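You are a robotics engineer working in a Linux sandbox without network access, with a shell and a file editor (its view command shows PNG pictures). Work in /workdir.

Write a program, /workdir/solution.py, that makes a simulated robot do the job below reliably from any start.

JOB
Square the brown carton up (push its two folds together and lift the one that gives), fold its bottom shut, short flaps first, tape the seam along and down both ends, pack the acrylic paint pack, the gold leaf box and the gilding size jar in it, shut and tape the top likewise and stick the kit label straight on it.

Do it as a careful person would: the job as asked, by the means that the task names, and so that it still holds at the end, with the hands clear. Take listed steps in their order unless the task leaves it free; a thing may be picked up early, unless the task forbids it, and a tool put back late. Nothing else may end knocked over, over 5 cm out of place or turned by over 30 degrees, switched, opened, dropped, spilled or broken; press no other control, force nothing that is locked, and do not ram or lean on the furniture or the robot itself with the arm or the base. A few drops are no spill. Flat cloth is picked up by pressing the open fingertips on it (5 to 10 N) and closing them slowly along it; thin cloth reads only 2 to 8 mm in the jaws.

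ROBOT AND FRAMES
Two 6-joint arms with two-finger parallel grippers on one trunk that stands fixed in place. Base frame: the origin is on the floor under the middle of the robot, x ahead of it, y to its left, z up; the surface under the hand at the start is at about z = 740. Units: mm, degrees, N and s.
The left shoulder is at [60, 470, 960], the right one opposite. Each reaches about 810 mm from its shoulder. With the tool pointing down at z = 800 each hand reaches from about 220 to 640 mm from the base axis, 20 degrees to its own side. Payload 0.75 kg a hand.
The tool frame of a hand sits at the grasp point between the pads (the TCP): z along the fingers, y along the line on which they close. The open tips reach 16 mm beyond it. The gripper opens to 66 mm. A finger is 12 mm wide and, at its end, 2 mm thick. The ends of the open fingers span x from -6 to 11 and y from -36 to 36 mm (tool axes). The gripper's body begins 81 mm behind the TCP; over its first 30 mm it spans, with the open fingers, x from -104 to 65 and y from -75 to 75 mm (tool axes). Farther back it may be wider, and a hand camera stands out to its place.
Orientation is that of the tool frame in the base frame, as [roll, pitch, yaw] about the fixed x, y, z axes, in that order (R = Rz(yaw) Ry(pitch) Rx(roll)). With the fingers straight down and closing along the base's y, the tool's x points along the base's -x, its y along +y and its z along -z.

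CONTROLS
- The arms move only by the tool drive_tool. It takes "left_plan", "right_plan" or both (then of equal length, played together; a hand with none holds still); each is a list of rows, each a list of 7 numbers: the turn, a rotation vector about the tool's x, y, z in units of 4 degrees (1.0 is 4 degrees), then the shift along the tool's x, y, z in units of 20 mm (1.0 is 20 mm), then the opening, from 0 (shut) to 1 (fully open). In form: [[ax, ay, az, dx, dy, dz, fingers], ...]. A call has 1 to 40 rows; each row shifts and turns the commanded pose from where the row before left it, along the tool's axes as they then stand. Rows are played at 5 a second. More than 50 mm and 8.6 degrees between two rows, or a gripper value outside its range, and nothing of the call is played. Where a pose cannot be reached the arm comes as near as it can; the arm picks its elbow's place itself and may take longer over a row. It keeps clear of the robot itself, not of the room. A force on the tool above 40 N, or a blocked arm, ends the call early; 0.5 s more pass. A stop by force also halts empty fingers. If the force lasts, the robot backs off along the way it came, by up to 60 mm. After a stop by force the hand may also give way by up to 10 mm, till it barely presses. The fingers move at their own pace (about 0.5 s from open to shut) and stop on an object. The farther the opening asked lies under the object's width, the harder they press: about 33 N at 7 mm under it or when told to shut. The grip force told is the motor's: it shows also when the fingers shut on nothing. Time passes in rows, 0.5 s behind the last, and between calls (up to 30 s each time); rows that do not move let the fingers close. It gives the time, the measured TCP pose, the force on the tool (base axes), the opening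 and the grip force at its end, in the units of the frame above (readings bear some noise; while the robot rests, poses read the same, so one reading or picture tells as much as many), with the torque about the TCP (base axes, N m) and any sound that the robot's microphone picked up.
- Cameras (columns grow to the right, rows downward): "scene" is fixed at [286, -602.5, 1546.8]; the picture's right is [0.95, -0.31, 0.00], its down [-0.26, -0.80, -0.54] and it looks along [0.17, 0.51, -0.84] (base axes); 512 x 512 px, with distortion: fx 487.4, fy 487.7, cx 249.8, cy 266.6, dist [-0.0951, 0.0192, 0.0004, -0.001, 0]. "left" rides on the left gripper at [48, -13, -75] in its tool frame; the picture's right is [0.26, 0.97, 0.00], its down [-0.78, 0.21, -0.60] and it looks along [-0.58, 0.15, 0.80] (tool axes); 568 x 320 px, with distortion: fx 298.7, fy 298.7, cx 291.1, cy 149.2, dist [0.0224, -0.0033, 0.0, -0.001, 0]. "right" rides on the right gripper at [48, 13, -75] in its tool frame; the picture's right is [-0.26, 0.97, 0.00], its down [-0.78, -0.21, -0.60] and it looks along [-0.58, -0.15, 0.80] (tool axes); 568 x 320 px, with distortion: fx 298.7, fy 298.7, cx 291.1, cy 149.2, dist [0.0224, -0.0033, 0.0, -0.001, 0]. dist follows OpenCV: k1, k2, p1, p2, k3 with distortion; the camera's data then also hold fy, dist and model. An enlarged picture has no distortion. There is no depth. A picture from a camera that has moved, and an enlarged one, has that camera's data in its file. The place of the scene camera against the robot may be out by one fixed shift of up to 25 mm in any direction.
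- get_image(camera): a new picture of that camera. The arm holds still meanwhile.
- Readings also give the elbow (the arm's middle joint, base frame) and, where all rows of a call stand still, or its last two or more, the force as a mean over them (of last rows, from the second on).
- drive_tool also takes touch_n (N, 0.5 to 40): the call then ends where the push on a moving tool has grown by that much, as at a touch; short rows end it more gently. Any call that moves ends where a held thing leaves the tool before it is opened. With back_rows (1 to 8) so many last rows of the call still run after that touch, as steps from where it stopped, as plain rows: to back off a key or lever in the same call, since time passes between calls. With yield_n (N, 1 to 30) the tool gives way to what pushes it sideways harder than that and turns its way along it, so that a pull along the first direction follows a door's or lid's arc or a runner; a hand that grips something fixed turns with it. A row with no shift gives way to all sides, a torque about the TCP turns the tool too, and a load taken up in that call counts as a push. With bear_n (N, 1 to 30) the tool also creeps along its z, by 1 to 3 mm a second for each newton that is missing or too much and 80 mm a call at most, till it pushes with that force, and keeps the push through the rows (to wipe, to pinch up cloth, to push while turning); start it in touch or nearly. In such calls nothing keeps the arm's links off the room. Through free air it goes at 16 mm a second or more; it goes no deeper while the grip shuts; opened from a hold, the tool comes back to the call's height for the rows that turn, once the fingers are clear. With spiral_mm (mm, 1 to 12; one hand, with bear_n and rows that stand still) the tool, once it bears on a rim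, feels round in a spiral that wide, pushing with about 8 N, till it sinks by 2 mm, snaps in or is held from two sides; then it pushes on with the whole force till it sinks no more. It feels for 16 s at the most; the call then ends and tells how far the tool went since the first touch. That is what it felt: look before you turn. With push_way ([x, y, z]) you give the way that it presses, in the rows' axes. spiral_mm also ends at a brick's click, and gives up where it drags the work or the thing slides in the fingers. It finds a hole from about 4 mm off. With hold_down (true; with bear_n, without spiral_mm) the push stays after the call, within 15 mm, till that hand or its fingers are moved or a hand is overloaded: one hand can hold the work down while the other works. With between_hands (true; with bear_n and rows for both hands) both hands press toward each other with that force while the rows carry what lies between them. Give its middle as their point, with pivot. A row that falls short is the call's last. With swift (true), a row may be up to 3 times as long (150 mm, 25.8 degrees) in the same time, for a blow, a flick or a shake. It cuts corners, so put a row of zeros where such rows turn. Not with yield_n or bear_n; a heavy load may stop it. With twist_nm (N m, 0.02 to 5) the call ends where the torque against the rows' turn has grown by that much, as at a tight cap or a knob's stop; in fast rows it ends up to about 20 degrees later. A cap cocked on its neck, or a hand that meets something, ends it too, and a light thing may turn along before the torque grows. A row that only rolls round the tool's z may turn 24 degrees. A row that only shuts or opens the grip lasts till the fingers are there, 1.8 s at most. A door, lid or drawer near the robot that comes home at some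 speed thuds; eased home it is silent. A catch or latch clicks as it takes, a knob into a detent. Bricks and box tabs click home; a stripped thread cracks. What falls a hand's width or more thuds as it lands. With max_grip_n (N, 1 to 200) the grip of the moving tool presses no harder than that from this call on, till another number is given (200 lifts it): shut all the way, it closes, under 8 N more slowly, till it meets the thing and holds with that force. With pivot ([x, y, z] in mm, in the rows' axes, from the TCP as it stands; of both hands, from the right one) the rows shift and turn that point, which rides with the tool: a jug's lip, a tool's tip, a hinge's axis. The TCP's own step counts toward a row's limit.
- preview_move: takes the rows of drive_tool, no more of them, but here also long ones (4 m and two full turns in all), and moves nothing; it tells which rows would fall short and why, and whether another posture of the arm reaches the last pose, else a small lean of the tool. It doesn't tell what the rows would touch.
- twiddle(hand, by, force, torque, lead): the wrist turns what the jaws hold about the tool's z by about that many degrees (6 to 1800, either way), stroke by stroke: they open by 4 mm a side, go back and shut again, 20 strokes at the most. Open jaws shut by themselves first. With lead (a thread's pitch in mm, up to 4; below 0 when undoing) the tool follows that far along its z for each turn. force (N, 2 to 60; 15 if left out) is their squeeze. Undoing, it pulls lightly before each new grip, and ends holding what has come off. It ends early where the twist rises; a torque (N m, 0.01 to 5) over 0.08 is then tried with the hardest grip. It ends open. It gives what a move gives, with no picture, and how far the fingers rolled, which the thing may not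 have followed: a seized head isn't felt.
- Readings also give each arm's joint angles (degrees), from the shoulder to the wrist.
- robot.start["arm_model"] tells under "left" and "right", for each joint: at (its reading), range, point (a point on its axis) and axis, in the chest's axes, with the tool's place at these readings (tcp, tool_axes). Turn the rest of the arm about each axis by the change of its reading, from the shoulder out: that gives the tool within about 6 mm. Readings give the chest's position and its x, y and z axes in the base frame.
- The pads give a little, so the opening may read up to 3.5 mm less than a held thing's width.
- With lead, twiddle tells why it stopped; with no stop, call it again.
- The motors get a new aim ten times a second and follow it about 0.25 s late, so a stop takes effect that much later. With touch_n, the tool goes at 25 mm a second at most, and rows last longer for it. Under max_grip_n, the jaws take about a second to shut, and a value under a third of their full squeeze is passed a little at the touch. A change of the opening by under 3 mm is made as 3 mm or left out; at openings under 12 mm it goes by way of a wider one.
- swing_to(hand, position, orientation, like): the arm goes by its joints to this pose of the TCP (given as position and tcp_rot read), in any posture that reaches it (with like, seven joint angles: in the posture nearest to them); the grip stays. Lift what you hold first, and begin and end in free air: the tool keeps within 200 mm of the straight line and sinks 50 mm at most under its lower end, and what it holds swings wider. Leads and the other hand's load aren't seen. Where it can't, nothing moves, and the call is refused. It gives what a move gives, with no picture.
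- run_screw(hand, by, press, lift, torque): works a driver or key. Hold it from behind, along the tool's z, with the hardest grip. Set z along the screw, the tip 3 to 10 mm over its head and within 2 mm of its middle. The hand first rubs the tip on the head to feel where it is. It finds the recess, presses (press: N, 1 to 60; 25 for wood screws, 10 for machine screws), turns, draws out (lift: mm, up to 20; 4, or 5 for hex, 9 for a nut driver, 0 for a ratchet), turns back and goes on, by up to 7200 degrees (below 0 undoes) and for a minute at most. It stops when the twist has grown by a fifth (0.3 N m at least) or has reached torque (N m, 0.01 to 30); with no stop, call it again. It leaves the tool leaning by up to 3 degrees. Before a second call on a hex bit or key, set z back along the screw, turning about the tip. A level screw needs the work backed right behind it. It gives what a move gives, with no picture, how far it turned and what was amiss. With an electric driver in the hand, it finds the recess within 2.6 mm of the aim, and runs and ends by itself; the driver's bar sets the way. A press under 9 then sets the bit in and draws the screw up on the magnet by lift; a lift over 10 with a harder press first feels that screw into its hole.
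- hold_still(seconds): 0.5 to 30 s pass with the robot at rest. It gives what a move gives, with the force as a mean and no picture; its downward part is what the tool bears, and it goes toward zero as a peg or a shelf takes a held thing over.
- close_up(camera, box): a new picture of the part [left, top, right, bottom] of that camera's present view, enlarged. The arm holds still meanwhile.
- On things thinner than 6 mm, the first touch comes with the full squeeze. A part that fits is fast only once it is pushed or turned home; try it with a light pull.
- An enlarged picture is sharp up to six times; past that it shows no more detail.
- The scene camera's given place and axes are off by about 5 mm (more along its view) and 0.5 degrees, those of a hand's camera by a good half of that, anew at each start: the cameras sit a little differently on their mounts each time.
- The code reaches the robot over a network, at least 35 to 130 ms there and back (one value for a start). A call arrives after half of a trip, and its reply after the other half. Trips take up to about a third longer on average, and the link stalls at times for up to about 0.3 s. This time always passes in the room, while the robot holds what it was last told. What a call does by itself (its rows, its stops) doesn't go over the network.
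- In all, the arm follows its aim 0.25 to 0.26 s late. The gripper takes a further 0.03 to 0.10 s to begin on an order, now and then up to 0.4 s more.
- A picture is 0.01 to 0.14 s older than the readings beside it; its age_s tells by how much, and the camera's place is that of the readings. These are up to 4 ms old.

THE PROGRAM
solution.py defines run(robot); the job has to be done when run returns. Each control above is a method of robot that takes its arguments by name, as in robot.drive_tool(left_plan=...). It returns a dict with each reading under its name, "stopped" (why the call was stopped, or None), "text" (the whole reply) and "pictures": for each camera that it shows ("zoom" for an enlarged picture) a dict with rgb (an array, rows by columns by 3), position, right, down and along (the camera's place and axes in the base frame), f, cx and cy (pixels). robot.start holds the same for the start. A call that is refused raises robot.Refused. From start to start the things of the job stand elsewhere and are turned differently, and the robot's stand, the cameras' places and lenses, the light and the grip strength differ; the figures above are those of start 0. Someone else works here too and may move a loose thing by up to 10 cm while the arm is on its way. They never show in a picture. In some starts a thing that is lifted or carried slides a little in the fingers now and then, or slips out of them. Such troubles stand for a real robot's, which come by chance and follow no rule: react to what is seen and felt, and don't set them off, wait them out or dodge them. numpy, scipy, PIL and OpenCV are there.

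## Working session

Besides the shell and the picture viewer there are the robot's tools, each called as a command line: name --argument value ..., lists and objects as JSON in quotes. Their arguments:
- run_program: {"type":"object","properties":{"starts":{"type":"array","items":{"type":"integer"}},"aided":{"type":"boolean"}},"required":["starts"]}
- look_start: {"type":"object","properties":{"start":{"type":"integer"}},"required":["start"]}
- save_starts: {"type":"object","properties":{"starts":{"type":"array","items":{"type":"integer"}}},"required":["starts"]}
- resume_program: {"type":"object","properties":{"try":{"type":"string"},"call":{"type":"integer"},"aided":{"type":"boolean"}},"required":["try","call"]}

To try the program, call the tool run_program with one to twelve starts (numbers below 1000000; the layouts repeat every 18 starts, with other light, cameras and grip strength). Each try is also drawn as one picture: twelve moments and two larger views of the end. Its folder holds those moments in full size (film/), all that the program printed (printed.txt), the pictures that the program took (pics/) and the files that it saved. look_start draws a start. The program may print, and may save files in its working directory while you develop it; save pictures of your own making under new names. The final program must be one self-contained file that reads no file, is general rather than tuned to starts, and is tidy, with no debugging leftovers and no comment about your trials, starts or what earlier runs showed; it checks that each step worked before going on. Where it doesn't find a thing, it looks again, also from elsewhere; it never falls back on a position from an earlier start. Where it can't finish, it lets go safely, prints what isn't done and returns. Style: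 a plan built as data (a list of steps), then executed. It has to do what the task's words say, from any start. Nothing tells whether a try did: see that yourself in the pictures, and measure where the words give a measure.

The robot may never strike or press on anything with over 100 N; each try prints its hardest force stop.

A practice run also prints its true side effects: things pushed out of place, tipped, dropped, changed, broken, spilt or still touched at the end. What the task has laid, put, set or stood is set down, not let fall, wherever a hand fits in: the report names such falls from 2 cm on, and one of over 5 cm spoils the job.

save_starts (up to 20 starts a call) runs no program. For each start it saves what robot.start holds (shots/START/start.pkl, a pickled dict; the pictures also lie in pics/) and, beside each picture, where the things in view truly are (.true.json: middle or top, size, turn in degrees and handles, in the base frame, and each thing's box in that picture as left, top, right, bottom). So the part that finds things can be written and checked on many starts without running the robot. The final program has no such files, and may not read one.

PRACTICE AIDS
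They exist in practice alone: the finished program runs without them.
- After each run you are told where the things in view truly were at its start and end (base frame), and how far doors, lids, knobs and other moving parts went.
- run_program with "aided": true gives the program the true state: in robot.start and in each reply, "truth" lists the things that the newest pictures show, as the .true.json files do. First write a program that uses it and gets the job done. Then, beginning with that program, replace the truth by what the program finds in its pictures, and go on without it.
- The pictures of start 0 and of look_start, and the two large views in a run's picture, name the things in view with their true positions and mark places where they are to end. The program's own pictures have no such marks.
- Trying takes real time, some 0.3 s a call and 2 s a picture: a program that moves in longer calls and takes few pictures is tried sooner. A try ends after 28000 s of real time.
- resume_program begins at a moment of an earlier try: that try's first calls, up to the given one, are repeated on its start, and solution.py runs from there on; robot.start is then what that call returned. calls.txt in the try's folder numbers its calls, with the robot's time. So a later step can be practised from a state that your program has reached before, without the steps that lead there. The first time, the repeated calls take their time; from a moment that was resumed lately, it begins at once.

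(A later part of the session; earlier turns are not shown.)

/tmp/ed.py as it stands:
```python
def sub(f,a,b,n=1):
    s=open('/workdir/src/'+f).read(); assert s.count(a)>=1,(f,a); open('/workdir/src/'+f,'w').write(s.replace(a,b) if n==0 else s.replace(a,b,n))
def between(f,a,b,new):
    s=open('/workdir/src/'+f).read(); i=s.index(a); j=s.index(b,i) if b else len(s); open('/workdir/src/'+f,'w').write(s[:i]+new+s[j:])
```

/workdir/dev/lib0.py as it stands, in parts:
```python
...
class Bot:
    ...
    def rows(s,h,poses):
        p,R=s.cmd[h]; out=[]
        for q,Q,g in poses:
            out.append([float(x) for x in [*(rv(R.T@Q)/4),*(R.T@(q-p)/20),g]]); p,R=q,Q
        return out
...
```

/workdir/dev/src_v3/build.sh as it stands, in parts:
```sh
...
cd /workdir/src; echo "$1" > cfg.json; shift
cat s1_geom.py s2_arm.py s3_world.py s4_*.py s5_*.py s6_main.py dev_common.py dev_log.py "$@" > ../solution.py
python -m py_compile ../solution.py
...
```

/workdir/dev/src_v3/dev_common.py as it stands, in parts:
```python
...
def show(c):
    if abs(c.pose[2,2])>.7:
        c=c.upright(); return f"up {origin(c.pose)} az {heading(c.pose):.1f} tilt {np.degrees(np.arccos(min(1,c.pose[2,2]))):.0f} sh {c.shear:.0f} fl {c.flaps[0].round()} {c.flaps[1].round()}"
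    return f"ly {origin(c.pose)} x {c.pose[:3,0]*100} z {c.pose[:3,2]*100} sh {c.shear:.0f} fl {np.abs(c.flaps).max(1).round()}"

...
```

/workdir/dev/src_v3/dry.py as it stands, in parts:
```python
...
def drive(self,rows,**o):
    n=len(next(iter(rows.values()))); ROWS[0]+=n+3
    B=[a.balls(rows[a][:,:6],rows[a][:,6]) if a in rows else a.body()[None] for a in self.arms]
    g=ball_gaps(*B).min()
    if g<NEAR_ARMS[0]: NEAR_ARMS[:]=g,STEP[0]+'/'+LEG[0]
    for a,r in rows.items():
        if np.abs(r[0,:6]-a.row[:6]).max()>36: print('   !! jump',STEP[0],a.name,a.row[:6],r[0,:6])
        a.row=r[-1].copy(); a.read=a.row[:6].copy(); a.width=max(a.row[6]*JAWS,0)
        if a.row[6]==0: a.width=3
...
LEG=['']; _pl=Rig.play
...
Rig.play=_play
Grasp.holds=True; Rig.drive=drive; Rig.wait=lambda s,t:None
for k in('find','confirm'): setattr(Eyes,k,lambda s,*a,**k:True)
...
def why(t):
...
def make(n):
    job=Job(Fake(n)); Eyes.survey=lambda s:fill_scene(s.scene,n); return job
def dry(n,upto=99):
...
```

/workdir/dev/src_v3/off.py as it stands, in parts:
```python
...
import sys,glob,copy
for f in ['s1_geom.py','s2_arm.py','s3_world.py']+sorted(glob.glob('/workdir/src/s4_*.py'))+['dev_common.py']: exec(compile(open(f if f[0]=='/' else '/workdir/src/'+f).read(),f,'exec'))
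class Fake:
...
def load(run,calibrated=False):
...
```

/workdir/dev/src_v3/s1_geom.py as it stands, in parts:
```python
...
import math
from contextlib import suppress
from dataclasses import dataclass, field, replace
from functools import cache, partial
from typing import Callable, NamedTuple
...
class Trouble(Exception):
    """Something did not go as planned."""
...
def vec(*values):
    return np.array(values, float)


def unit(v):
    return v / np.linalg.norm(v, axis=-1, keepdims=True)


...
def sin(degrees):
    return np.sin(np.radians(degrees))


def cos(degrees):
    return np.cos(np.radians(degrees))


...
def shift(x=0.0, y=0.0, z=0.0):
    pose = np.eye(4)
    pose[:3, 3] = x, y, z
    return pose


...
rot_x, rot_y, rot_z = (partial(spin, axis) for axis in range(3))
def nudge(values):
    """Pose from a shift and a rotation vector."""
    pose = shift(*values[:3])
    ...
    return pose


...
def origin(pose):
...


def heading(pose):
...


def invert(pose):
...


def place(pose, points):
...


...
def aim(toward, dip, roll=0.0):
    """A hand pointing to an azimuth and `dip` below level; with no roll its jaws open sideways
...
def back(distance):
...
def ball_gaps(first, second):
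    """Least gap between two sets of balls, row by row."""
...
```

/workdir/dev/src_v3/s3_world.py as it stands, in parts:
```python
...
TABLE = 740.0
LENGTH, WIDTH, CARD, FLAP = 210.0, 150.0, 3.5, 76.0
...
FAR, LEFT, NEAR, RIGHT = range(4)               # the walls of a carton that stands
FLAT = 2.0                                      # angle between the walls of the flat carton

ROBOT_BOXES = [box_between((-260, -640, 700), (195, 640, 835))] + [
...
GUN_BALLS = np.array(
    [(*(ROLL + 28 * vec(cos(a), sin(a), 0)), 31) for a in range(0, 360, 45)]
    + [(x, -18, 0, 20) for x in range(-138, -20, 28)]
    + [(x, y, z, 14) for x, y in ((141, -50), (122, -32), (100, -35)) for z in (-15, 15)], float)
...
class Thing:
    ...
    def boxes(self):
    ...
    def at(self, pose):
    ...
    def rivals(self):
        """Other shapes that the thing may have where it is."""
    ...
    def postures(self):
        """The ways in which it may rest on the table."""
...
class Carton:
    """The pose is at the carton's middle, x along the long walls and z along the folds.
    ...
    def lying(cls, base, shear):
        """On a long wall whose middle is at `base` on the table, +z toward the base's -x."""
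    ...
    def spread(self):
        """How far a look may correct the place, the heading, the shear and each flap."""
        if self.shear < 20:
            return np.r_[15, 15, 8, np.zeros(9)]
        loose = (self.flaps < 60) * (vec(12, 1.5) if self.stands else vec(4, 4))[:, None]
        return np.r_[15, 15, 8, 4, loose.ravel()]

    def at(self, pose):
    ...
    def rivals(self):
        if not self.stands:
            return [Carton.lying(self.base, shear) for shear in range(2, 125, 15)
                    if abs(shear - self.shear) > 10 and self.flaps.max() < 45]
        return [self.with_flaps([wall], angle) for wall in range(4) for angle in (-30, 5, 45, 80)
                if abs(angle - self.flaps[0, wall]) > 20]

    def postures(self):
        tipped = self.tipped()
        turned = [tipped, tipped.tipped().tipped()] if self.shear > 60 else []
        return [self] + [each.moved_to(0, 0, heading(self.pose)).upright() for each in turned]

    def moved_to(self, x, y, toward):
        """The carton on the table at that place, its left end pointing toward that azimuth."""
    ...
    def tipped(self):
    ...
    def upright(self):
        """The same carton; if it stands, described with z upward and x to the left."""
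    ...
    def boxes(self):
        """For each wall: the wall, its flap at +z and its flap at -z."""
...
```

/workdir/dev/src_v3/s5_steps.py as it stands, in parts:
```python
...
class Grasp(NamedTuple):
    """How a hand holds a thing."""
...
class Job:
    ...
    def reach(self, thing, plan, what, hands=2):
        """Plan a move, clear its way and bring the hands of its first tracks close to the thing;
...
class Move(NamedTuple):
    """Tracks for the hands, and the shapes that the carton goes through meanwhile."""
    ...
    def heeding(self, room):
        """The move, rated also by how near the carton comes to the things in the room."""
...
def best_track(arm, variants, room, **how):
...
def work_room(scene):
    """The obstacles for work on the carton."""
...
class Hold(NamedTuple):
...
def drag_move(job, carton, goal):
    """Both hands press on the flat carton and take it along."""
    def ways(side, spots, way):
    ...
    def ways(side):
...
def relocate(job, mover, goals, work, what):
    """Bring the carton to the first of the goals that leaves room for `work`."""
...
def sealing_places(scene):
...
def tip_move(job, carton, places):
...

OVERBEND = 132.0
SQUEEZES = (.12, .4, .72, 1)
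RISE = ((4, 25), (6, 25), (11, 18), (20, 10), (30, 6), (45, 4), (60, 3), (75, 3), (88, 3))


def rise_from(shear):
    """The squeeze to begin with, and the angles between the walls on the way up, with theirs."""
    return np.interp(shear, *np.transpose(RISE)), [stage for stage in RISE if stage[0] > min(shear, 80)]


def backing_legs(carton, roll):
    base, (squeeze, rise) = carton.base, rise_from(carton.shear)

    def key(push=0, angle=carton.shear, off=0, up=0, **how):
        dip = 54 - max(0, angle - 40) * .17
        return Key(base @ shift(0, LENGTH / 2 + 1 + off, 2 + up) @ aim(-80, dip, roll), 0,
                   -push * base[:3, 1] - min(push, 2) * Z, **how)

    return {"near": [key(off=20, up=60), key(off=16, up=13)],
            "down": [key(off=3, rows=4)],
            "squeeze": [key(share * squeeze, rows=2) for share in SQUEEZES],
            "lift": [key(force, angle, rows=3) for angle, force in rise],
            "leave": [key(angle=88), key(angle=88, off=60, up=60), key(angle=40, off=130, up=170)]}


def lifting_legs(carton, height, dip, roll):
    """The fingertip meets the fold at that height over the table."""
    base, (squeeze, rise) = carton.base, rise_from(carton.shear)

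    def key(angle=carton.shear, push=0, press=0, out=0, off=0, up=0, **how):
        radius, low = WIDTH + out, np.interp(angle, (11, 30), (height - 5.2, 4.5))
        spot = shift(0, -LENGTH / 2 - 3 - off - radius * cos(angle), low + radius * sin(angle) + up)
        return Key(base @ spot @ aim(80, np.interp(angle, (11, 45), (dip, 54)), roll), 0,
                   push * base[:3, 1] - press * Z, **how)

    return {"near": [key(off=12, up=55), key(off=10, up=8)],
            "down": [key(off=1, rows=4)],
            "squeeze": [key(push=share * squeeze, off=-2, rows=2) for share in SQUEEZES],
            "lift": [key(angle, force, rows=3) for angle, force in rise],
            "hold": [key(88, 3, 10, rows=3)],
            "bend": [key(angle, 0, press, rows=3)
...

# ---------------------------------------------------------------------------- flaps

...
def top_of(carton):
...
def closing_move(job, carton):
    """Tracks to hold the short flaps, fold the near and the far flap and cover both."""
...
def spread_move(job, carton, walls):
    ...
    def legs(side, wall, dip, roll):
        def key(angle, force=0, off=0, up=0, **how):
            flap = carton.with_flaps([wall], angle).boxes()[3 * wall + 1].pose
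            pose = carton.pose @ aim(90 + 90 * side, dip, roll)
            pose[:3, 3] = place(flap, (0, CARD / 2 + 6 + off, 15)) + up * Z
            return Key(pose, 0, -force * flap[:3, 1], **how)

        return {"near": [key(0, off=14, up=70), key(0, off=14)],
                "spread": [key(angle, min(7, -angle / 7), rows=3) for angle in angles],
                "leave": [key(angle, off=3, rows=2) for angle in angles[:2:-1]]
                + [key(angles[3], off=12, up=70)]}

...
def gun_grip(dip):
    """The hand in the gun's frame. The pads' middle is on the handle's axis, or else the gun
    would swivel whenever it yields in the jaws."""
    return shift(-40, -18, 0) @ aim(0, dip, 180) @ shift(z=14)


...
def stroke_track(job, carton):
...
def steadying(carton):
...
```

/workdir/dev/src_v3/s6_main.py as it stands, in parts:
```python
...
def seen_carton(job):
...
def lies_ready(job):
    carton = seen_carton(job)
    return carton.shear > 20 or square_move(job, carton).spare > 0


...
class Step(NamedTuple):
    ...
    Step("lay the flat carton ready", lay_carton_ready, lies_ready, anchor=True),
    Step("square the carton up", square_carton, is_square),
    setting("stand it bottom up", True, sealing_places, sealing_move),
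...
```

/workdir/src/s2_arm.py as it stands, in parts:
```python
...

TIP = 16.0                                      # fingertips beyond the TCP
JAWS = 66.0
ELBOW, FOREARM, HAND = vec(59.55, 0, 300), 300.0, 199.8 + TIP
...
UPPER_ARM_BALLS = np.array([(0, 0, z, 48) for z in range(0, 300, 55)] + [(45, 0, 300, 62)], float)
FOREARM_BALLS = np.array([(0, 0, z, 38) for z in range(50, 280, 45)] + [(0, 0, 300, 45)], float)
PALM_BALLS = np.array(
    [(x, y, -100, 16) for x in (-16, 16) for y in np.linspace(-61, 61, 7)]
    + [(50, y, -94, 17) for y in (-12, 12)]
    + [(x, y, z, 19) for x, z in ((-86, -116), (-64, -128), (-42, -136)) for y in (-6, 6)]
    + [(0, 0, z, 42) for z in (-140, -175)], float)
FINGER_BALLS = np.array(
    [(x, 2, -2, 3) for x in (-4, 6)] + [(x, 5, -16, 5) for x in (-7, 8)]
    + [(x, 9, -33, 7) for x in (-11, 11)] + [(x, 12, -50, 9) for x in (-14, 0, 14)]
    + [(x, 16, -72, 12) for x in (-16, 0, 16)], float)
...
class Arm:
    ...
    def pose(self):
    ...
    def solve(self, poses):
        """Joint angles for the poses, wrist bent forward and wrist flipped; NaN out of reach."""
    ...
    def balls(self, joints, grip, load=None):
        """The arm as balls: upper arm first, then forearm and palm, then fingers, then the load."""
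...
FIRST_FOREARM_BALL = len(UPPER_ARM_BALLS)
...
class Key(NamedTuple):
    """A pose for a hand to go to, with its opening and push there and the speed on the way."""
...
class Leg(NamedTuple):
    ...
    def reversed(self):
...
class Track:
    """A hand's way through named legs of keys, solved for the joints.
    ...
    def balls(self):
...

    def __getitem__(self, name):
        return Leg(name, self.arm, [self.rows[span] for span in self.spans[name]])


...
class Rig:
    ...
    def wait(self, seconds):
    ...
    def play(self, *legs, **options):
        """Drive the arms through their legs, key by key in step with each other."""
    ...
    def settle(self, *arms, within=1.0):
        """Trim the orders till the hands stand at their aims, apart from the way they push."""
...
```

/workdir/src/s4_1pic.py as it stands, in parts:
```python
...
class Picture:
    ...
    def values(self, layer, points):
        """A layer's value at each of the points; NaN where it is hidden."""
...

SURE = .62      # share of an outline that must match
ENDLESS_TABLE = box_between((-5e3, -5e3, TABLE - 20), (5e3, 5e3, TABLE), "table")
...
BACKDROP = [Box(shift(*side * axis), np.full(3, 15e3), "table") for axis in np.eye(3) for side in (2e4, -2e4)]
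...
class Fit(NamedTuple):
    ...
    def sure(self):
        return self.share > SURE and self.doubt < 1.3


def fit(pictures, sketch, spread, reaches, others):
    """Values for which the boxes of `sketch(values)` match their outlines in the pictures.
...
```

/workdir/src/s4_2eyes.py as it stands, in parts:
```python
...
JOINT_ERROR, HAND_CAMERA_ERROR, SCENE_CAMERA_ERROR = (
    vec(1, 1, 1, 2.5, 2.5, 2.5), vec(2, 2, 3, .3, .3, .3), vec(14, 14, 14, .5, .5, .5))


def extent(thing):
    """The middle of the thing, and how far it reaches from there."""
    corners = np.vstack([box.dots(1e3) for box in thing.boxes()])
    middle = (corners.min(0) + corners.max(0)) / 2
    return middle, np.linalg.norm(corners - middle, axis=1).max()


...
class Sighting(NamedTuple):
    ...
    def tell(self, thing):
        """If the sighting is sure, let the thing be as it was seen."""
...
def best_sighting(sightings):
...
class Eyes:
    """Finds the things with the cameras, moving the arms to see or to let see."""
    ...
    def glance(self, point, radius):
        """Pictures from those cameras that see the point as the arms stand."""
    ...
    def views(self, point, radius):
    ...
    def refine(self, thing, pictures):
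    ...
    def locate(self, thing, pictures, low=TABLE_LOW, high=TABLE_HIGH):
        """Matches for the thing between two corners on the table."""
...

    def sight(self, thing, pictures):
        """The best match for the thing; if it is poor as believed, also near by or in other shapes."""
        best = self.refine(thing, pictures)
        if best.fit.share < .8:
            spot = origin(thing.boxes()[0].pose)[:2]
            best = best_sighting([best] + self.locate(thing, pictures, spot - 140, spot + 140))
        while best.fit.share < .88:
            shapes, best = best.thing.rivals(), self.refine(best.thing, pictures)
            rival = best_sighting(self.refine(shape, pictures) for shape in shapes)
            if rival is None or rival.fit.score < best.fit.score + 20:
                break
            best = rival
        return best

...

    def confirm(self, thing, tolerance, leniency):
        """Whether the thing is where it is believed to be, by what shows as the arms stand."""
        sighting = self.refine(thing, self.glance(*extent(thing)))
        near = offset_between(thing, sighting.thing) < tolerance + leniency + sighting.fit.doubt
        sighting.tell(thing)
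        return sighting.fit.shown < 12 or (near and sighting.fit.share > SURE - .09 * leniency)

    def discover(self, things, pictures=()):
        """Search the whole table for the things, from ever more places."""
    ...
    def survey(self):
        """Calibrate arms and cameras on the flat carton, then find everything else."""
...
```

```bash
cd /workdir/src; export OMP_NUM_THREADS=1 OPENBLAS_NUM_THREADS=1; cat > /tmp/p.py <<'E'
exec(open('/tmp/ed.py').read())
# ---- arm: shifted tracks
sub('s2_arm.py','''    def __getitem__(self, name):
        return Leg(''','''    def shifted(self, offset):
        """The same track, a little to one side; what keeps its shape is the way of the load's contact."""
        links = self.arm.links(self.rows[:, :6])
        spot, axes = place(links[:, 5], [self.load.contact]), self.arm.axes(links)
        slopes = np.concatenate([np.radians(np.cross(axes, spot - origin(links))), axes], -1)
        track = copy(self)
        track.rows = self.rows.copy()
        track.rows[:, :6] += np.linalg.solve(slopes @ np.swapaxes(slopes, 1, 2) + np.eye(6) / 50,
                                             slopes[..., :3] @ offset[:, None])[..., 0]
        return track

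    def __getitem__(self, name):
        return Leg(''')
sub('s1_geom.py','from contextlib import suppress\n','from contextlib import suppress\nfrom copy import copy\n')
# ---- world
sub('s3_world.py','''FLAT = 2.0                                      # angle between the walls of the flat carton
''','''FLAT, AJAR = 2.0, 7.0                           # angles between the walls of the carton
''')
sub('s3_world.py','''        if self.shear < 20:
            return np.r_[15''','''        if self.shear < AJAR:
            return np.r_[15''')
sub('s3_world.py','''            return [Carton.lying(self.base, shear) for shear in range(2, 125, 15)
                    if abs(shear - self.shear) > 10 and self.flaps.max() < 45]''','''            return [Carton.lying(self.base, shear) for shear in (FLAT, *range(12, 125, 13))
                    if abs(shear - self.shear) > 6 and self.flaps.max() < 45]''')
sub('s3_world.py','''        tipped = self.tipped()
        turned = [tipped, tipped.tipped().tipped()] if self.shear > 60 else []
        return [self] + [each.moved_to(0, 0, heading(self.pose)).upright() for each in turned]
''','''        tipped, spot = self.tipped(), origin(self.pose)[:2]
        turned = [tipped, tipped.tipped().tipped()] if self.shear > 60 else []
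        return ([self] + ([] if self.stands else self.rivals()[:8:2])
                + [each.moved_to(*spot, heading(self.pose)).upright() for each in turned])
''')
# ---- pictures
sub('s4_1pic.py','''        return self.share > SURE and self.doubt < 1.3
''','''        return self.share > SURE and self.doubt < 2.2

    @property
    def plain(self):
        return self.share > PLAIN and self.doubt < 1.3
''')
sub('s4_1pic.py','''SURE = .62      # share of an outline that must match''','''SURE, PLAIN = .62, .76      # share of an outline that must match, and that leaves no need to look on''')
between('s4_2eyes.py','    def sight(self, thing, pictures):','    def confirm(','''    def sight(self, thing, pictures, postures=()):
        """The best match for the thing; while it is poor, also near by, in other shapes and postures."""
        spot, best = origin(thing.boxes()[0].pose)[:2], self.refine(thing, pictures)
        for guess in (thing, *postures[1:]):
            if best.fit.share < .8:
                best = best_sighting([best] + self.locate(guess, pictures, spot - 150, spot + 150))
            if guess is thing or best.fit.share > SURE:
                best = self.reshape(best, pictures)
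            if best.fit.share > PLAIN:
                break
        return best

    def reshape(self, best, pictures):
        while best.fit.share < .88:
            shapes, best = best.thing.rivals(), self.refine(best.thing, pictures)
            rival = best_sighting(self.refine(shape, pictures) for shape in shapes)
            if rival is None or rival.fit.score < best.fit.score + 20:
                break
            best = rival
        return best

    def find(self, thing):
        """Bring what is believed about the thing up to date."""
        middle, radius = extent(thing)
        pictures = self.glance(middle, radius)
        sighting = self.sight(thing, pictures)
        if not sighting.fit.plain:
            guess = sighting.thing if sighting.fit.sure else thing
            sighting = self.sight(guess, self.views(*extent(guess)), guess.postures())
        if not sighting.tell(thing):
            self.discover([thing])

    def in_hand(self, thing, arm, grip):
        """The thing's pose as the cameras show it in the hand, which took it with the pose `grip`."""
        def held(values):
            return thing.at(arm.pose @ back(PADS) @ nudge(values) @ invert(grip @ back(PADS)))

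        result = fit(self.glance(*extent(held(np.zeros(6)))), lambda values: held(values).boxes(),
                     SLIPPAGE, (25, 16, 9, 5, 3, 3), BACKDROP)
        return Sighting(held(result.values), result)

''')
sub('s4_2eyes.py','''

def extent(thing):''','''SLIPPAGE = vec(8, 2, 8, 4, 10, 4)       # how far a thing may shift and turn about the pads' middle


def extent(thing):''')
sub('s4_2eyes.py','''    vec(1, 1, 1, 2.5, 2.5, 2.5), vec(2, 2, 3, .3, .3, .3), vec(14, 14, 14, .5, .5, .5))
''','''    vec(1, 1, 1, 2.5, 2.5, 2.5), vec(2, 2, 3, .3, .3, .3), vec(14, 14, 14, .5, .5, .5))
''')
sub('s2_arm.py','''TIP = 16.0                                      # fingertips beyond the TCP
''','''TIP, PADS = 16.0, 14.0                          # fingertips beyond the TCP, and beyond the pads' middle
''')
sub('s5_steps.py','aim(0, dip, 180) @ shift(z=14)','aim(0, dip, 180) @ shift(z=PADS)')
# ---- squaring
between('s5_steps.py','OVERBEND = 132.0','# ---------------------------------------------------------------------------- flaps','''OVERBEND = 132.0
PRISING = ((7.0, 22), (8.3, 26), (5.7, 26), (7.0, 28))      # the fingertip's height and squeeze, try by try
# Angles between the walls as the carton is opened, each with its share of the squeeze.
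OPENING = {"squeeze": ((FLAT, .15), (FLAT, .5), (FLAT, 1)),
           "lift": ((5, 1), (10, 1), (18, .8), (30, .6)),
           "open": ((42, .35), (54, .2), (66, .15), (66, .15)),
           "ease": ((54, .1), (42, .05), (30, 0), (22, 0))}
STRADDLE = 30.0     # how far from the fold a fingertip presses on the top wall


def backing_legs(carton, stages, roll):
    """A fingertip on the table backs the left fold, with a push for each angle between the walls."""
    base = carton.base

    def key(angle=carton.shear, push=0, press=5, off=0, up=0, **how):
        dip = 54 - max(0, angle - 40) * .17
        return Key(base @ shift(0, LENGTH / 2 + 1 + off, 1.5 + up) @ aim(-80, dip, roll), 0,
                   -push * base[:3, 1] - press * Z, **how)

    last = list(stages.values())[-1][-1][0]
    return {"near": [key(press=0, off=20, up=60), key(press=0, off=16, up=13)],
            "down": [key(press=0, off=6, rows=4), key(off=6, rows=2)],
            "touch": [key(rows=4)],
            **{name: [key(*stage, rows=2) for stage in own] for name, own in stages.items()},
            "leave": [key(last, press=0, off=8, rows=2), key(last, press=0, off=60, up=60),
                      key(40, press=0, off=130, up=170)]}


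def prising_legs(carton, height, stages, dip, roll):
    """A fingertip feels for the table, meets the right fold at that height over it and lifts it."""
    base = carton.base

    def key(angle=FLAT, push=0, press=0, off=0, up=0, **how):
        low = np.interp(angle, (11, 30), (height - WIDTH * sin(FLAT), 2))
        spot = shift(0, -LENGTH / 2 - 1 - off - WIDTH * cos(angle), low + WIDTH * sin(angle) + up)
        return Key(base @ spot @ aim(80, np.interp(angle, (11, 45), (dip, 54)), roll), 0,
                   push * base[:3, 1] - press * Z, **how)

    last = stages["ease"][-1][0]
    return {"near": [key(off=16, up=55), key(off=14, up=8)],
            "down": [key(off=12, up=-height, rows=4), key(press=3, off=12, up=-height, rows=2)],
            "up": [key(off=9, up=8, rows=2), key(off=7, rows=3)],
            "touch": [key(off=-2, rows=4)],
            **{name: [key(*stage, rows=3) for stage in own] for name, own in stages.items()},
            "leave": [key(last, off=16, rows=3), key(last, off=30, up=40), key(last, off=30, up=90)]}


def straddling_legs(carton, rise, dip, roll):
    """The open jaws straddle the raised fold, push it upright and press it over."""
    base = carton.base

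    def key(angle, push=0, press=0, wider=0, out=0, rows=3):
        slope = np.interp(angle, (70, OVERBEND), (dip, max(dip, 64)))
        wedge = max(angle, slope)
        width = min(JAWS, (STRADDLE * sin(wedge) + CARD * (1 + cos(wedge))) / cos(wedge - slope))
        spot = shift(0, STRADDLE - LENGTH / 2 - WIDTH * cos(angle) - width / 2 * sin(slope),
                     2 * CARD + WIDTH * sin(angle) - width / 2 * cos(slope))
        return Key(base @ spot @ aim(82, slope, roll) @ back(out), min(1, (width + wider) / JAWS),
                   push * base[:3, 1] - press * Z, rows=rows)

    first = carton.shear
    return {"near": [key(first, wider=20, out=out, rows=1) for out in (70, 40)],
            "down": [key(first, wider=20), key(first, wider=20, rows=1)],
            "touch": [key(first)],
            "lift": [key(angle, push, 2) for angle, push in rise],
            "hold": [key(88, 3, 10)],
            "bend": [key(angle, 0, press) for angle, press in ((100, 10), (110, 8), (120, 6), (OVERBEND, 4))],
            "leave": [key(angle, rows=2) for angle in range(124, 85, -9)]
            + [key(88, wider=12, out=15), key(88, wider=12, out=70)]}


def shearing_move(job, carton, widest, stages, ways):
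    """The left hand backs the carton while the right one shears it in the best of the ways."""
    room = work_room(job.scene)
    cartons = tuple(Carton.lying(carton.base, angle) for angle in np.linspace(carton.shear, widest, 6))
    move = Move((), cartons).heeding(room)
    if move.spare <= 0:
        return move
    backs = (backing_legs(carton, stages, roll) for roll in (80, -100))
    return move._replace(tracks=(best_track(job.left, backs, room), best_track(job.right, ways, room)))


def opening_move(job, carton):
    height, squeeze = PRISING[job.retries % len(PRISING)]
    stages = {name: [(angle, share * squeeze) for angle, share in own] for name, own in OPENING.items()}
    return shearing_move(job, carton, 66, stages, (prising_legs(carton, height, stages, dip, roll)
                                                   for dip in (54, 66) for roll in (-80, 100)))


def square_move(job, carton):
    rise = [(angle, 3) for angle in np.linspace(carton.shear, 88, 7)[1:]]
    return shearing_move(job, carton, OVERBEND, {"lift": rise},
                         (straddling_legs(carton, rise, dip, roll) for dip in (54, 64) for roll in (-90, 90)))


def erecting_move(job, carton):
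    """All that it takes to open the carton, square it and stand it up, to rate the place."""
    move = opening_move(job, carton)
    if move.spare > 0:
        squaring = square_move(job, Carton.lying(carton.base, 25))
        move = Move(move.tracks + squaring.tracks, squaring.cartons, squaring.limit)
    if move.spare > 0:
        stood = tip_move(job, Carton.lying(carton.base, 90), sealing_places(job.scene)[:2])
        move = move._replace(limit=min(move.limit, stood.spare))
    return move


def lay_carton_ready(job):
    nearest = max(335, job.scene.near_edge + 75)
    places = sorted(itertools.product(nearest + vec(0, 20, 40, 60), range(-260, -19, 20),
                                      range(-24, 25, 12)),
                    key=lambda p: math.hypot(p[0] - 385, p[1] + 125, 4 * p[2]))
    relocate(job, drag_move, [Carton.lying(shift(x, y, TABLE) @ rot_z(a), FLAT) for x, y, a in places],
             erecting_move, "square the carton")


def open_carton(job):
    """Push the two folds together and lift the right one, which gives."""
    carton, rig = job.scene.carton, job.rig

    def span():
        return np.linalg.norm(origin(job.left.pose) - origin(job.right.pose))

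    left, right = job.reach(carton, lambda: opening_move(job, carton), "open the carton").tracks
    job.play("down", left, right)
    right = right.shifted(-job.right.miss * Z)
    job.play("up", right)
    rig.settle(job.right, within=.5)
    job.play("touch", left, right)
    across = carton.base[:3, 1]
    left, right = (track.shifted(-(track.arm.miss @ across) * across) for track in (left, right))
    job.play("squeeze", left, right)
    require(all(arm.miss @ unit(arm.push) > -10 for arm in rig.arms), "a finger has slipped off its fold")
    flat = span()
    job.play("lift", left, right)
    if span() > flat - 6:
        for name in ("lift", "squeeze"):
            rig.play(left[name].reversed(), right[name].reversed())
        raise Trouble("the fold does not give")
    job.play("open", left, right)
    job.scene.carton = Carton.lying(carton.base, 25)
    rig.wait(2)
    job.play("ease", left, right)
    job.play("leave", left, right)


def square_carton(job):
    """The walls spring back, so they are bent well past square."""
    carton = job.scene.carton
    left, right = job.reach(carton, lambda: square_move(job, carton), "square the carton").tracks
    for name in ("down", "touch", "lift"):
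        job.play(name, left, right)
    job.scene.carton = Carton.lying(carton.base, 90)
    job.play("hold", right)
    job.play("leave", left)
    job.play("bend", right)
    job.rig.wait(8)
    job.play("leave", right)


''')
sub('s6_main.py','''    return carton.shear > 20 or square_move(job, carton).spare > 0
''','''    return carton.shear > AJAR or opening_move(job, carton).spare > 0


def is_open(job):
    return seen_carton(job).shear > AJAR
''')
sub('s6_main.py','''    Step("square the carton up",''','''    Step("push its folds together and lift the one that gives", open_carton, is_open),
    Step("square the carton up",''')
# ---- spread: flaps that lean in
sub('s5_steps.py','''        return {"near": [key(0, off=14, up=70), key(0, off=14)],
                "spread": [''','''        clear = 14 + FLAP * sin(max(0, carton.flaps[0, wall]))
        return {"near": [key(0, off=clear, up=70), key(0, off=clear)],
                "spread": [''')
# dry: inter-arm gaps per leg
sub('dry.py',"    if g<NEAR_ARMS[0]: NEAR_ARMS[:]=g,STEP[0]+'/'+LEG[0]\n","    if g<NEAR_ARMS[0]: NEAR_ARMS[:]=g,STEP[0]+'/'+LEG[0]\n    if g<8: LOG.append(f'ARMS {STEP[0][:12]}/{LEG[0]} {g:.0f}')\n")
sub('dry.py',"Grasp.holds=True;","""_req=require
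def require(c,m):
    if 'slipped off' not in m: _req(c,m)
Eyes.in_hand=lambda s,t,a,g:Sighting(t.at(a.pose@invert(g)),Fit(0,99,99,0))
Grasp.holds=True;""")
E
python /tmp/p.py; head -30 s1_geom.py; T=400 /tmp/dall.sh 6 2
```

```text
"""Erect the brown carton, pack the kit, tape the carton shut and label it.

Lengths are in mm, angles in degrees, forces in N. Poses are 4x4 matrices in the base frame.
A hand's frame has the tool's axes and sits between the fingertips. PLAN, at the end of the
file, lists the steps; run() works through it.
"""
import itertools
import math
from contextlib import suppress
from copy import copy
from dataclasses import dataclass, field, replace
from functools import cache, partial
from typing import Callable, NamedTuple

import cv2
import numpy as np
from scipy.linalg import solveh_banded
from scipy.optimize import least_squares
from scipy.sparse.csgraph import dijkstra
from scipy.spatial.transform import Rotation


class Trouble(Exception):
    """Something did not go as planned."""


class NoWay(Trouble):
    """An arm cannot get to where it is wanted."""


6 ok 27s sim 784s arms -18 (tape the bottom/leaver) [(390, -120, -90)] ['ARMS tape the bot/finishr -18', 'ARMS tape the bot/leaver -18', 'ARMS tape the bot/leaver+ -8', 'ARMS tape the top/finishr -18', 'ARMS tape the top/leaver -18', 'ARMS tape the top/leaver+ -9']
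2 FAIL lay the flat carton ready no room or reach to square the carton ['lay the fla/square: -0 lim -0']
```

```bash
cd /workdir/src; export OMP_NUM_THREADS=1 OPENBLAS_NUM_THREADS=1; cat > /tmp/t1.py <<'E'
import sys; sys.argv=['x']; exec(open('/workdir/src/dry.py').read())
job=make(6); job.eyes.survey()
c=Carton(shift(370,-145,TABLE+128)@rot_z(126),90,np.array([[90.]*4,[0]*4])); job.scene.carton=c
st=stroke_track(job,c); sd=Track(job.left,steadying(c),work_room(job.scene)); cv=closing_move(job,c).tracks[-1]
names=['up']*len(UPPER_ARM_BALLS)+['fore']*len(FOREARM_BALLS)+['palm']*len(PALM_BALLS)+['fing']*2*len(FINGER_BALLS)+['gun']*50
B=st.balls()
for leg,L in (('near',cv),('seat',cv),('round',cv),('start',cv),('finish',sd),('leave',sd)):
    lb=L.balls()[L.spans['press'][-1].stop-1]
    for k,sp in enumerate(st.spans[leg]):
        b=B[sp.stop-1]; D=np.linalg.norm(b[:,None,:3]-lb[:,:3],axis=-1)-b[:,None,3]-lb[:,3]
        i,j=np.unravel_index(D.argmin(),D.shape); n=len(b)-len(GUN_BALLS); i2,j2=np.unravel_index(D[:n].argmin(),D[:n].shape)
        if D.min()<30: print(leg,k,f'{D.min():.0f}',names[i],i-n,names[j],j-FIRST_FOREARM_BALL-len(FOREARM_BALLS),f'| body {D[:n].min():.0f}',names[i2],i2,names[j2],j2,st.rows[sp.stop-1,:6].round())
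print(sd.rows[-1,:6])
job=make(2); job.eyes.survey()
for x,y,a in((385,-120,0),(395,-140,0),(375,-100,0),(355,-120,0)):
    c=Carton.lying(shift(x,y,TABLE)@rot_z(a),FLAT); m=opening_move(job,c); s=square_move(job,Carton.lying(c.base,25)); d=drag_move(job,job.scene.carton,c)
    print(x,y,m.limit,[why(t)+f' {t.spare:.0f}' for t in m.tracks],s.limit,[why(t)+f' {t.spare:.0f}' for t in s.tracks],d.spare,d.limit,erecting_move(job,c).spare)
E
python /tmp/t1.py
```

```text
finish 1 24 gun 7 palm 0 | body 86 fing 39 palm 14 [ 88.  18.  80. -65.  74.  46.]
finish 2 22 gun 7 palm 0 | body 94 fing 51 palm 14 [ 90.  25.  74. -68.  78.  43.]
finish 3 22 gun 0 palm 0 | body 103 fing 51 palm 14 [ 93.  32.  68. -70.  82.  41.]
finish 4 22 gun 0 palm 0 | body 104 fing 51 palm 14 [ 93.  35.  67. -72.  84.  40.]
finish 5 17 gun 1 palm 0 | body 104 fing 51 palm 14 [ 94.  41.  64. -76.  86.  36.]
finish 6 17 gun 1 palm 0 | body 103 fing 51 palm 21 [ 94.  42.  65. -76.  86.  37.]
finish 7 16 gun 1 palm 0 | body 99 fing 51 palm 14 [ 93.  40.  67. -75.  85.  39.]
finish 8 15 gun 1 palm 0 | body 94 fing 51 palm 14 [ 93.  37.  69. -74.  83.  41.]
finish 9 15 gun 1 palm 0 | body 89 fing 51 palm 14 [ 92.  35.  71. -73.  82.  42.]
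finish 10 16 gun 1 palm 0 | body 84 fing 51 palm 14 [ 91.  32.  73. -72.  80.  44.]
finish 11 17 gun 1 palm 0 | body 80 fing 51 palm 14 [ 91.  30.  75. -70.  78.  46.]
finish 12 19 gun 0 palm 0 | body 76 fing 51 palm 14 [ 90.  28.  77. -69.  76.  47.]
finish 13 20 gun 7 palm 0 | body 71 fing 51 palm 14 [ 89.  25.  79. -68.  74.  49.]
finish 14 18 gun 6 palm 0 | body 68 fing 51 palm 14 [ 88.  23.  81. -67.  72.  51.]
finish 15 17 gun 6 palm 0 | body 65 fing 51 palm 14 [ 87.  21.  83. -66.  70.  52.]
finish 16 16 gun 6 palm 0 | body 63 fing 51 palm 14 [ 86.  19.  85. -65.  68.  53.]
finish 17 16 gun 6 palm 0 | body 61 fing 51 palm 14 [ 85.  16.  87. -64.  66.  55.]
finish 18 16 gun 6 palm 0 | body 60 fing 51 palm 14 [ 84.  14.  89. -63.  64.  56.]
leave 0 16 gun 1 palm 0 | body 85 fing 51 palm 14 [ 88.  21.  79. -61.  68.  55.]
leave 1 25 gun 0 palm 0 | body 113 fing 51 palm 14 [ 87.  16.  75. -57.  70.  50.]
[ 46.6  40.   57.2  42.2  65.1 -73.7]
385 -120 5.156033755349483 ['l:box[495 126 777]ball21@down -14', 'r:box[ 397 -486  769]ball20@down 2'] 9.326720891540631 ['l:box[495 126 777]ball21@down -14', 'r:table@down 12'] -8.734924505375147 -8.734924505375147 -14.351930442406111
395 -140 2.646123303884906 ['l:box[495 126 777]ball21@leave -5', 'r:box[ 397 -486  769]ball20@down 2'] 11.0 ['l:box[495 126 777]ball21@leave -14', 'r:table@down 12'] -10.234924505375147 -10.234924505375147 -4.741160911035351
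375 -100 11.0 ['l:box[470 132 815]ball21@leave -14', 'r:table@down 12'] -1.0183343418196955 [] 0.4877948691109637 0.4877948691109637 -14.316677826836035
355 -120 7.051788195743711 ['l:table@near 5', 'r:box[ 397 -486  769]ball20@down 7'] 11.0 ['l:box[470 132 815]ball21@leave 0', 'r:table@near 12'] -8.734924505375147 -8.734924505375147 0.39416984219602824
```

```bash
cd /workdir/src; export OMP_NUM_THREADS=1 OPENBLAS_NUM_THREADS=1; cat > /tmp/p.py <<'E'
exec(open('/tmp/ed.py').read())
sub('s5_steps.py','''            "leave": [key(last, press=0, off=8, rows=2), key(last, press=0, off=60, up=60),
                      key(40, press=0, off=130, up=170)]}
''','''            "leave": [key(last, press=0, off=off, up=up, rows=2) for off, up in ((8, 0), (20, 40), (20, 90))]
            if last < 45 else
            [key(last, press=0), key(last, press=0, off=60, up=60), key(40, press=0, off=130, up=170)]}
''')
E
python /tmp/p.py; cat > /tmp/t1.py <<'E'
import sys; sys.argv=['x']; exec(open('/workdir/src/dry.py').read())
job=make(2); job.eyes.survey(); print(show(job.scene.carton),job.scene.feeder.pose[:3,3],job.scene.gun.pose[:3,3],heading(job.scene.gun.pose))
R=[]
for x,y,a in itertools.product((335,355,375,395),range(-200,-79,20),(-12,0,12,24)):
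    c=Carton.lying(shift(x,y,TABLE)@rot_z(a),FLAT); m=opening_move(job,c)
    if m.spare<=0: continue
    s=square_move(job,Carton.lying(c.base,25)); d=drag_move(job,job.scene.carton,c)
    print(x,y,a,f'{m.limit:.0f}',[why(t)+f' {t.spare:.0f}' for t in m.tracks if t.spare<8],f'{s.limit:.0f}',[why(t)+f' {t.spare:.0f}' for t in s.tracks if t.spare<8],f'{d.spare:.0f} {d.limit:.0f} {erecting_move(job,c).spare:.0f}')
job=make(6); job.eyes.survey()
for place_ in ((370,-145,126),(385,-130,120),(375,-160,129)):
  c=Carton(shift(*place_[:2],TABLE+128)@rot_z(place_[2]),90,np.array([[90.]*4,[0]*4])); job.scene.carton=c
  st=stroke_track(job,c); B=st.balls()[st.spans['finish'][0].start:]
  R=[]
  for x,y,tw,dip,roll in itertools.product((60,45),(-58,),(100,110,118,126,135),(36,46,56),(0,180,45,-45,90,-90,135,-135)):
    key=lambda up:Key(top_of(c)@shift(x,y,up)@aim(tw,dip,roll),0)
    t=Track(job.left,{'a':[key(40),key(9)]},job.scene.room(c))
    if t.spare>3: R.append((round(float(ball_gaps(B,t.balls()[-1]).min())),round(t.spare),x,tw,dip,roll,t.rows[-1,3:6].round().astype(int).tolist()))
  print(place_,sorted(R)[::-1][:9])
print(closing_move(job,c).tracks[-1].rows[-1,:6])
E
python /tmp/t1.py
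```

```text
ly [ 384.9 -161.7  746.1] x [ 29.2 -95.6   0. ] z [-95.6 -29.2   0. ] sh 2 fl [0. 0.] [495.2 125.7 740. ] [ 467.  -430.5  769. ] 26.999999999999996
335 -200 -12 11 ['r:box[-32   0 768]ball21@down 1'] 11 [] -37 -37 1
335 -180 -12 11 ['r:box[-32   0 768]ball21@down 1'] 11 ['l:table@leave 5'] -37 -37 1
335 -180 0 4 ['l:table@leave 6', 'r:box[ 397 -486  769]ball42@down 0'] 11 ['l:table@leave 5'] -10 -10 0
335 -160 -12 11 ['l:table@down 5', 'r:box[-32   0 768]ball21@down 1'] 11 ['l:table@down 5'] -37 -37 1
335 -160 0 4 ['l:table@near 5'] 11 ['l:table@near 5'] -9 -9 5
335 -140 -12 11 ['l:table@near 5', 'r:box[-32   0 768]ball21@down 1'] 11 ['l:box[495 126 777]ball21@leave -1'] -37 -37 -1
335 -140 0 7 ['l:table@near 5', 'r:box[ 397 -486  769]ball20@down 6'] 11 ['l:table@near 5'] -9 -9 5
335 -140 12 11 ['l:table@near 5', 'r:box[ 397 -486  769]ball20@down 2'] -0 [] -9 -9 -0
335 -120 0 11 ['l:table@near 5'] 11 ['l:table@near 5'] -6 -6 5
335 -120 12 11 ['l:table@near 5', 'r:box[ 397 -486  769]ball20@down 2'] -0 [] -6 -6 -0
335 -100 0 11 ['l:table@near 5'] -1 [] 10 10 -1
335 -100 12 11 ['l:table@near 5', 'r:box[ 397 -486  769]ball7@down 5'] -0 [] -6 -6 -0
335 -80 0 12 ['l:table@near 5'] -5 [] 11 12 -5
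335 -80 12 11 ['l:table@near 5'] -0 [] -6 -6 -0
355 -200 -12 11 [] 11 [] -17 -17 9
355 -180 -12 11 [] 11 ['l:box[470 132 815]ball14@leave 1'] -17 -17 1
355 -160 -12 11 ['l:table@down 5'] 11 ['l:box[470 132 815]ball14@leave -9'] -17 -17 -9
355 -140 -12 11 ['l:table@down 5'] 11 ['l:box[470 132 815]ball14@leave -6'] -17 -17 -6
355 -140 0 4 ['l:table@near 5', 'r:box[ 397 -486  769]ball20@down 2'] 11 ['l:table@near 5'] -10 -10 2
355 -140 12 8 ['l:table@near 5', 'r:box[ 397 -486  769]ball42@down 3'] 3 ['l:table@near 5'] -9 -9 3
355 -120 0 7 ['l:table@near 5', 'r:box[ 397 -486  769]ball20@down 7'] 11 ['l:box[470 132 815]ball21@leave 2'] -9 -9 2
355 -120 12 11 ['l:table@near 5', 'r:box[ 397 -486  769]ball20@down 2'] -1 [] 4 4 -1
355 -100 12 12 ['l:table@near 5', 'r:box[ 397 -486  769]ball20@down 2'] -4 [] 12 12 -4
355 -80 12 12 ['l:table@near 5', 'r:box[ 495 -405  769]ball52@down 5'] -16 [] 12 12 -16
375 -200 -12 4 ['l:q2=61@ease 6'] 11 ['l:box[495 126 777]ball14@leave -3'] -9 -9 -3
375 -180 -12 7 [] 11 ['l:box[495 126 777]ball14@leave -11'] -9 -9 -11
375 -140 0 3 ['l:table@near 5', 'r:box[ 397 -486  769]ball20@down 2'] 11 ['l:box[495 126 777]ball21@leave -3'] -10 -10 -3
(370, -145, 126) [(25, 12, 60, 118, 36, 135, [56, 68, 133]), (25, 12, 60, 118, 36, -45, [56, 68, -47]), (25, 12, 60, 110, 36, 135, [55, 78, 134]), (25, 12, 60, 110, 36, -45, [55, 78, -46]), (25, 12, 45, 118, 36, 135, [55, 70, 137]), (25, 12, 45, 118, 36, -45, [55, 70, -43]), (25, 6, 45, 110, 36, 135, [54, 81, 138]), (25, 6, 45, 110, 36, -45, [54, 81, -42]), (24, 12, 60, 126, 36, 0, [59, 58, -91])]
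(385, -130, 120) [(25, 12, 60, 118, 36, 135, [55, 79, 134]), (25, 12, 60, 118, 36, -45, [55, 79, -46]), (25, 4, 45, 118, 36, 135, [54, 82, 139]), (25, 4, 45, 118, 36, -45, [54, 82, -41]), (24, 12, 60, 126, 36, 0, [56, 69, -91]), (24, 12, 60, 118, 36, 90, [-125, -79, -1]), (24, 12, 60, 118, 36, 45, [55, 79, -136]), (24, 12, 60, 118, 36, 0, [55, 79, -91]), (24, 12, 45, 126, 36, 0, [55, 70, -88])]
(375, -160, 129) [(25, 12, 60, 118, 36, 135, [56, 65, 136]), (25, 12, 60, 118, 36, -45, [56, 65, -44]), (25, 12, 60, 110, 36, 135, [55, 75, 136]), (25, 12, 60, 110, 36, -45, [55, 75, -44]), (25, 12, 45, 118, 36, 135, [55, 67, 140]), (25, 12, 45, 118, 36, -45, [55, 67, -40]), (25, 4, 45, 110, 36, 135, [54, 78, 141]), (25, 4, 45, 110, 36, -45, [54, 78, -39]), (24, 12, 60, 126, 36, 0, [58, 55, -87])]
[64.9 33.  74.7 -2.5 30.3  3.5]
```

```bash
cd /workdir/runs; sed -n 232,275p 088_start58/log.txt | cut -c1-200 | sed 's/  */ /g'
```

```text
== 17 tape the top (call 915, t 2210, real 3510)
 swing right [ -9.9 5.7 126.5 -103.1 -2.2 -45. ] [ -17.7 6.5 132.7 -119.3 -18.5 -83.6]
 918 confirm False [108/140 d1.0 n1 p3] tape gun [ 492.4 -511.8] 11 err [1.8 0.2] 0.4
 921 find None [110/143 d1.0 n6 p3] tape gun [ 492.6 -511.8] 11 err [1.9 0.2] 0.4
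 925 confirm True [113/141 d0.9 n1 p3] tape gun [ 490.9 -511.7] 11 err [0.2 0.2] 0.6
 933 confirm True [110/139 d0.9 n1 p3] tape gun [ 490.1 -510.9] 11 err [-0.5 1. ] 0.4
 939 lift r [ 464 -535 857] e[-0.2 0.1 -0.8] r0.4 F[ 1 0 -9] w21.7
 946 seat r [ 354 -318 990] e[ 0.9 -1.9 -4. ] r0.8 F[-7 1 -5] w21.7
 947 round r [ 478 -309 974] e[ 1.5 -5.1 -3.8] r0.8 F[-6 -2 -2] w21.7
 heard: rip, rip, snap, rip
 heard: rip
 953 start r [ 386 -169 1030] e[ 2.8 -2.2 -1.2] r0.4 F[-3 -6 -1] w21.7
 954 away l [ 333 -106 897] e[-0.1 1. -4.7] r0.5 F[ 1 -1 -5] w62.7
 961 press l [374 -73 850] e[ 0.2 0.8 -1.3] r0.2 F[-4 4 14] w0.0
 heard: rip, rip, rip, rip
 heard: rip
 heard: snap
 964 finish r [278 -2 986] e[ 1.8 -1.3 1.1] r0.9 F[-2 12 -3] w22.1
 swing right [ -1.7 10.5 121.7 -118.9 -2.9 -60. ] [ -17.5 9.2 131.5 -115.1 -17.6 -87.8]
 STOP stopped in row 5 (right hand): the force on the tool passed its limit at 40 N (the readings are from after the stop); the commanded pose is now the measured one
!! Setback at 'tape the top': a move was stopped: stopped in row 5 (right hand): the force on the tool passed its limit at 40 N (the readings are from after the stop); the commanded pose is now the me
 true up [ 354.3 -158.9 792.2] az 123.5 tilt 0 sh 90 fl [90. 90. 90. 90.] [0. 0. 0. 0.]
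 971 away r [ 445 -540 892] e[ 4.8 0. 12.3] r1.6 F[ 1 1 -4] w0.0
 STOP stopped in row 1 (right hand): the force on the tool passed its limit at 40 N (the readings are from after the stop); the commanded pose is now the measured one
 976 away l [389 -54 953] e[ 5.7 -6.6 32.7] r4.1 F[ 6 -6 -3] w10.4
 976 find None [94/101 d1.3 n1 p2] up [ 361.9 -155.5 792.2] az 123.7 tilt 0 sh 92 fl [90. 90. 90. 90.] [90. 90. 90. 90.]
 true up [ 361.1 -155.8 792.1] az 123.8 tilt 0 sh 90 fl [90. 90. 90. 90.] [0. 0. 0. 0.]
 978 find None [94/101 d1.3 n1 p2] up [ 361.7 -155.4 792.2] az 123.7 tilt 0 sh 92 fl [90. 90. 90. 90.] [90. 90. 90. 90.]
 true up [ 361.1 -155.8 792.1] az 123.8 tilt 0 sh 90 fl [90. 90. 90. 90.] [0. 0. 0. 0.]
 980 find None [94/101 d1.3 n1 p2] up [ 361.7 -155.3 792.2] az 123.7 tilt 0 sh 92 fl [90. 90. 90. 90.] [90. 90. 90. 90.]
 true up [ 361.1 -155.8 792.1] az 123.8 tilt 0 sh 90 fl [90. 90. 90. 90.] [0. 0. 0. 0.]
== 17 tape the top (call 982, t 2340, real 3689)
 989 catch l [ 324 -104 871] e[-1.8 0.7 1.4] r0.5 F[-1 0 3] w65.7
 990 press l [327 -98 850] e[-1.9 4.7 -1.6] r1.5 F[ 2 -2 5] w53.0
Traceback (most recent call last):
 File "solution.py", line 1595, in best_track
 return best_of(Track(arm, legs, room, **how) for legs in variants)
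 File "solution.py", line 454, in best_of
 for option in options:
 ^^^^^^^
 File "solution.py", line 1595, in <genexpr>
 return best_of(Track(arm, legs, room, **how) for legs in variants)
 ^^^^^^^^
 File "solution.py", line 2239, in <genexpr>
```

```bash
cd /workdir/runs/088_start58; sed -n 962,978p calls.txt | cut -c1-250; ls snap* | tail -4; python - <<'E'
import cv2,glob,numpy as np
f=sorted(glob.glob('snap_09*'))[:2]; cv2.imwrite('/workdir/v/a.jpg',np.hstack([cv2.resize(cv2.imread(x)[60:420,100:512],None,fx=1.4,fy=1.4) for x in f]))
E
```

```text
962 2298.3 s drive_tool
963 2306.9 s drive_tool
964 2315.1 s drive_tool
965 2317.6 s drive_tool
966 2326.3 s drive_tool
967 2327.6 s drive_tool
968 2328.8 s swing_to
969 2330.3 s drive_tool
970 2330.4 s get_image
971 2332.5 s drive_tool
972 2334.4 s drive_tool
973 2336.0 s drive_tool
974 2337.0 s drive_tool
975 2338.2 s drive_tool
976 2340.2 s drive_tool
977 2340.3 s close_up
978 2340.5 s get_image
snap_0280_setback.jpg
snap_0317_setback.jpg
snap_0970_setback.jpg
snap_0991_fail.jpg
```

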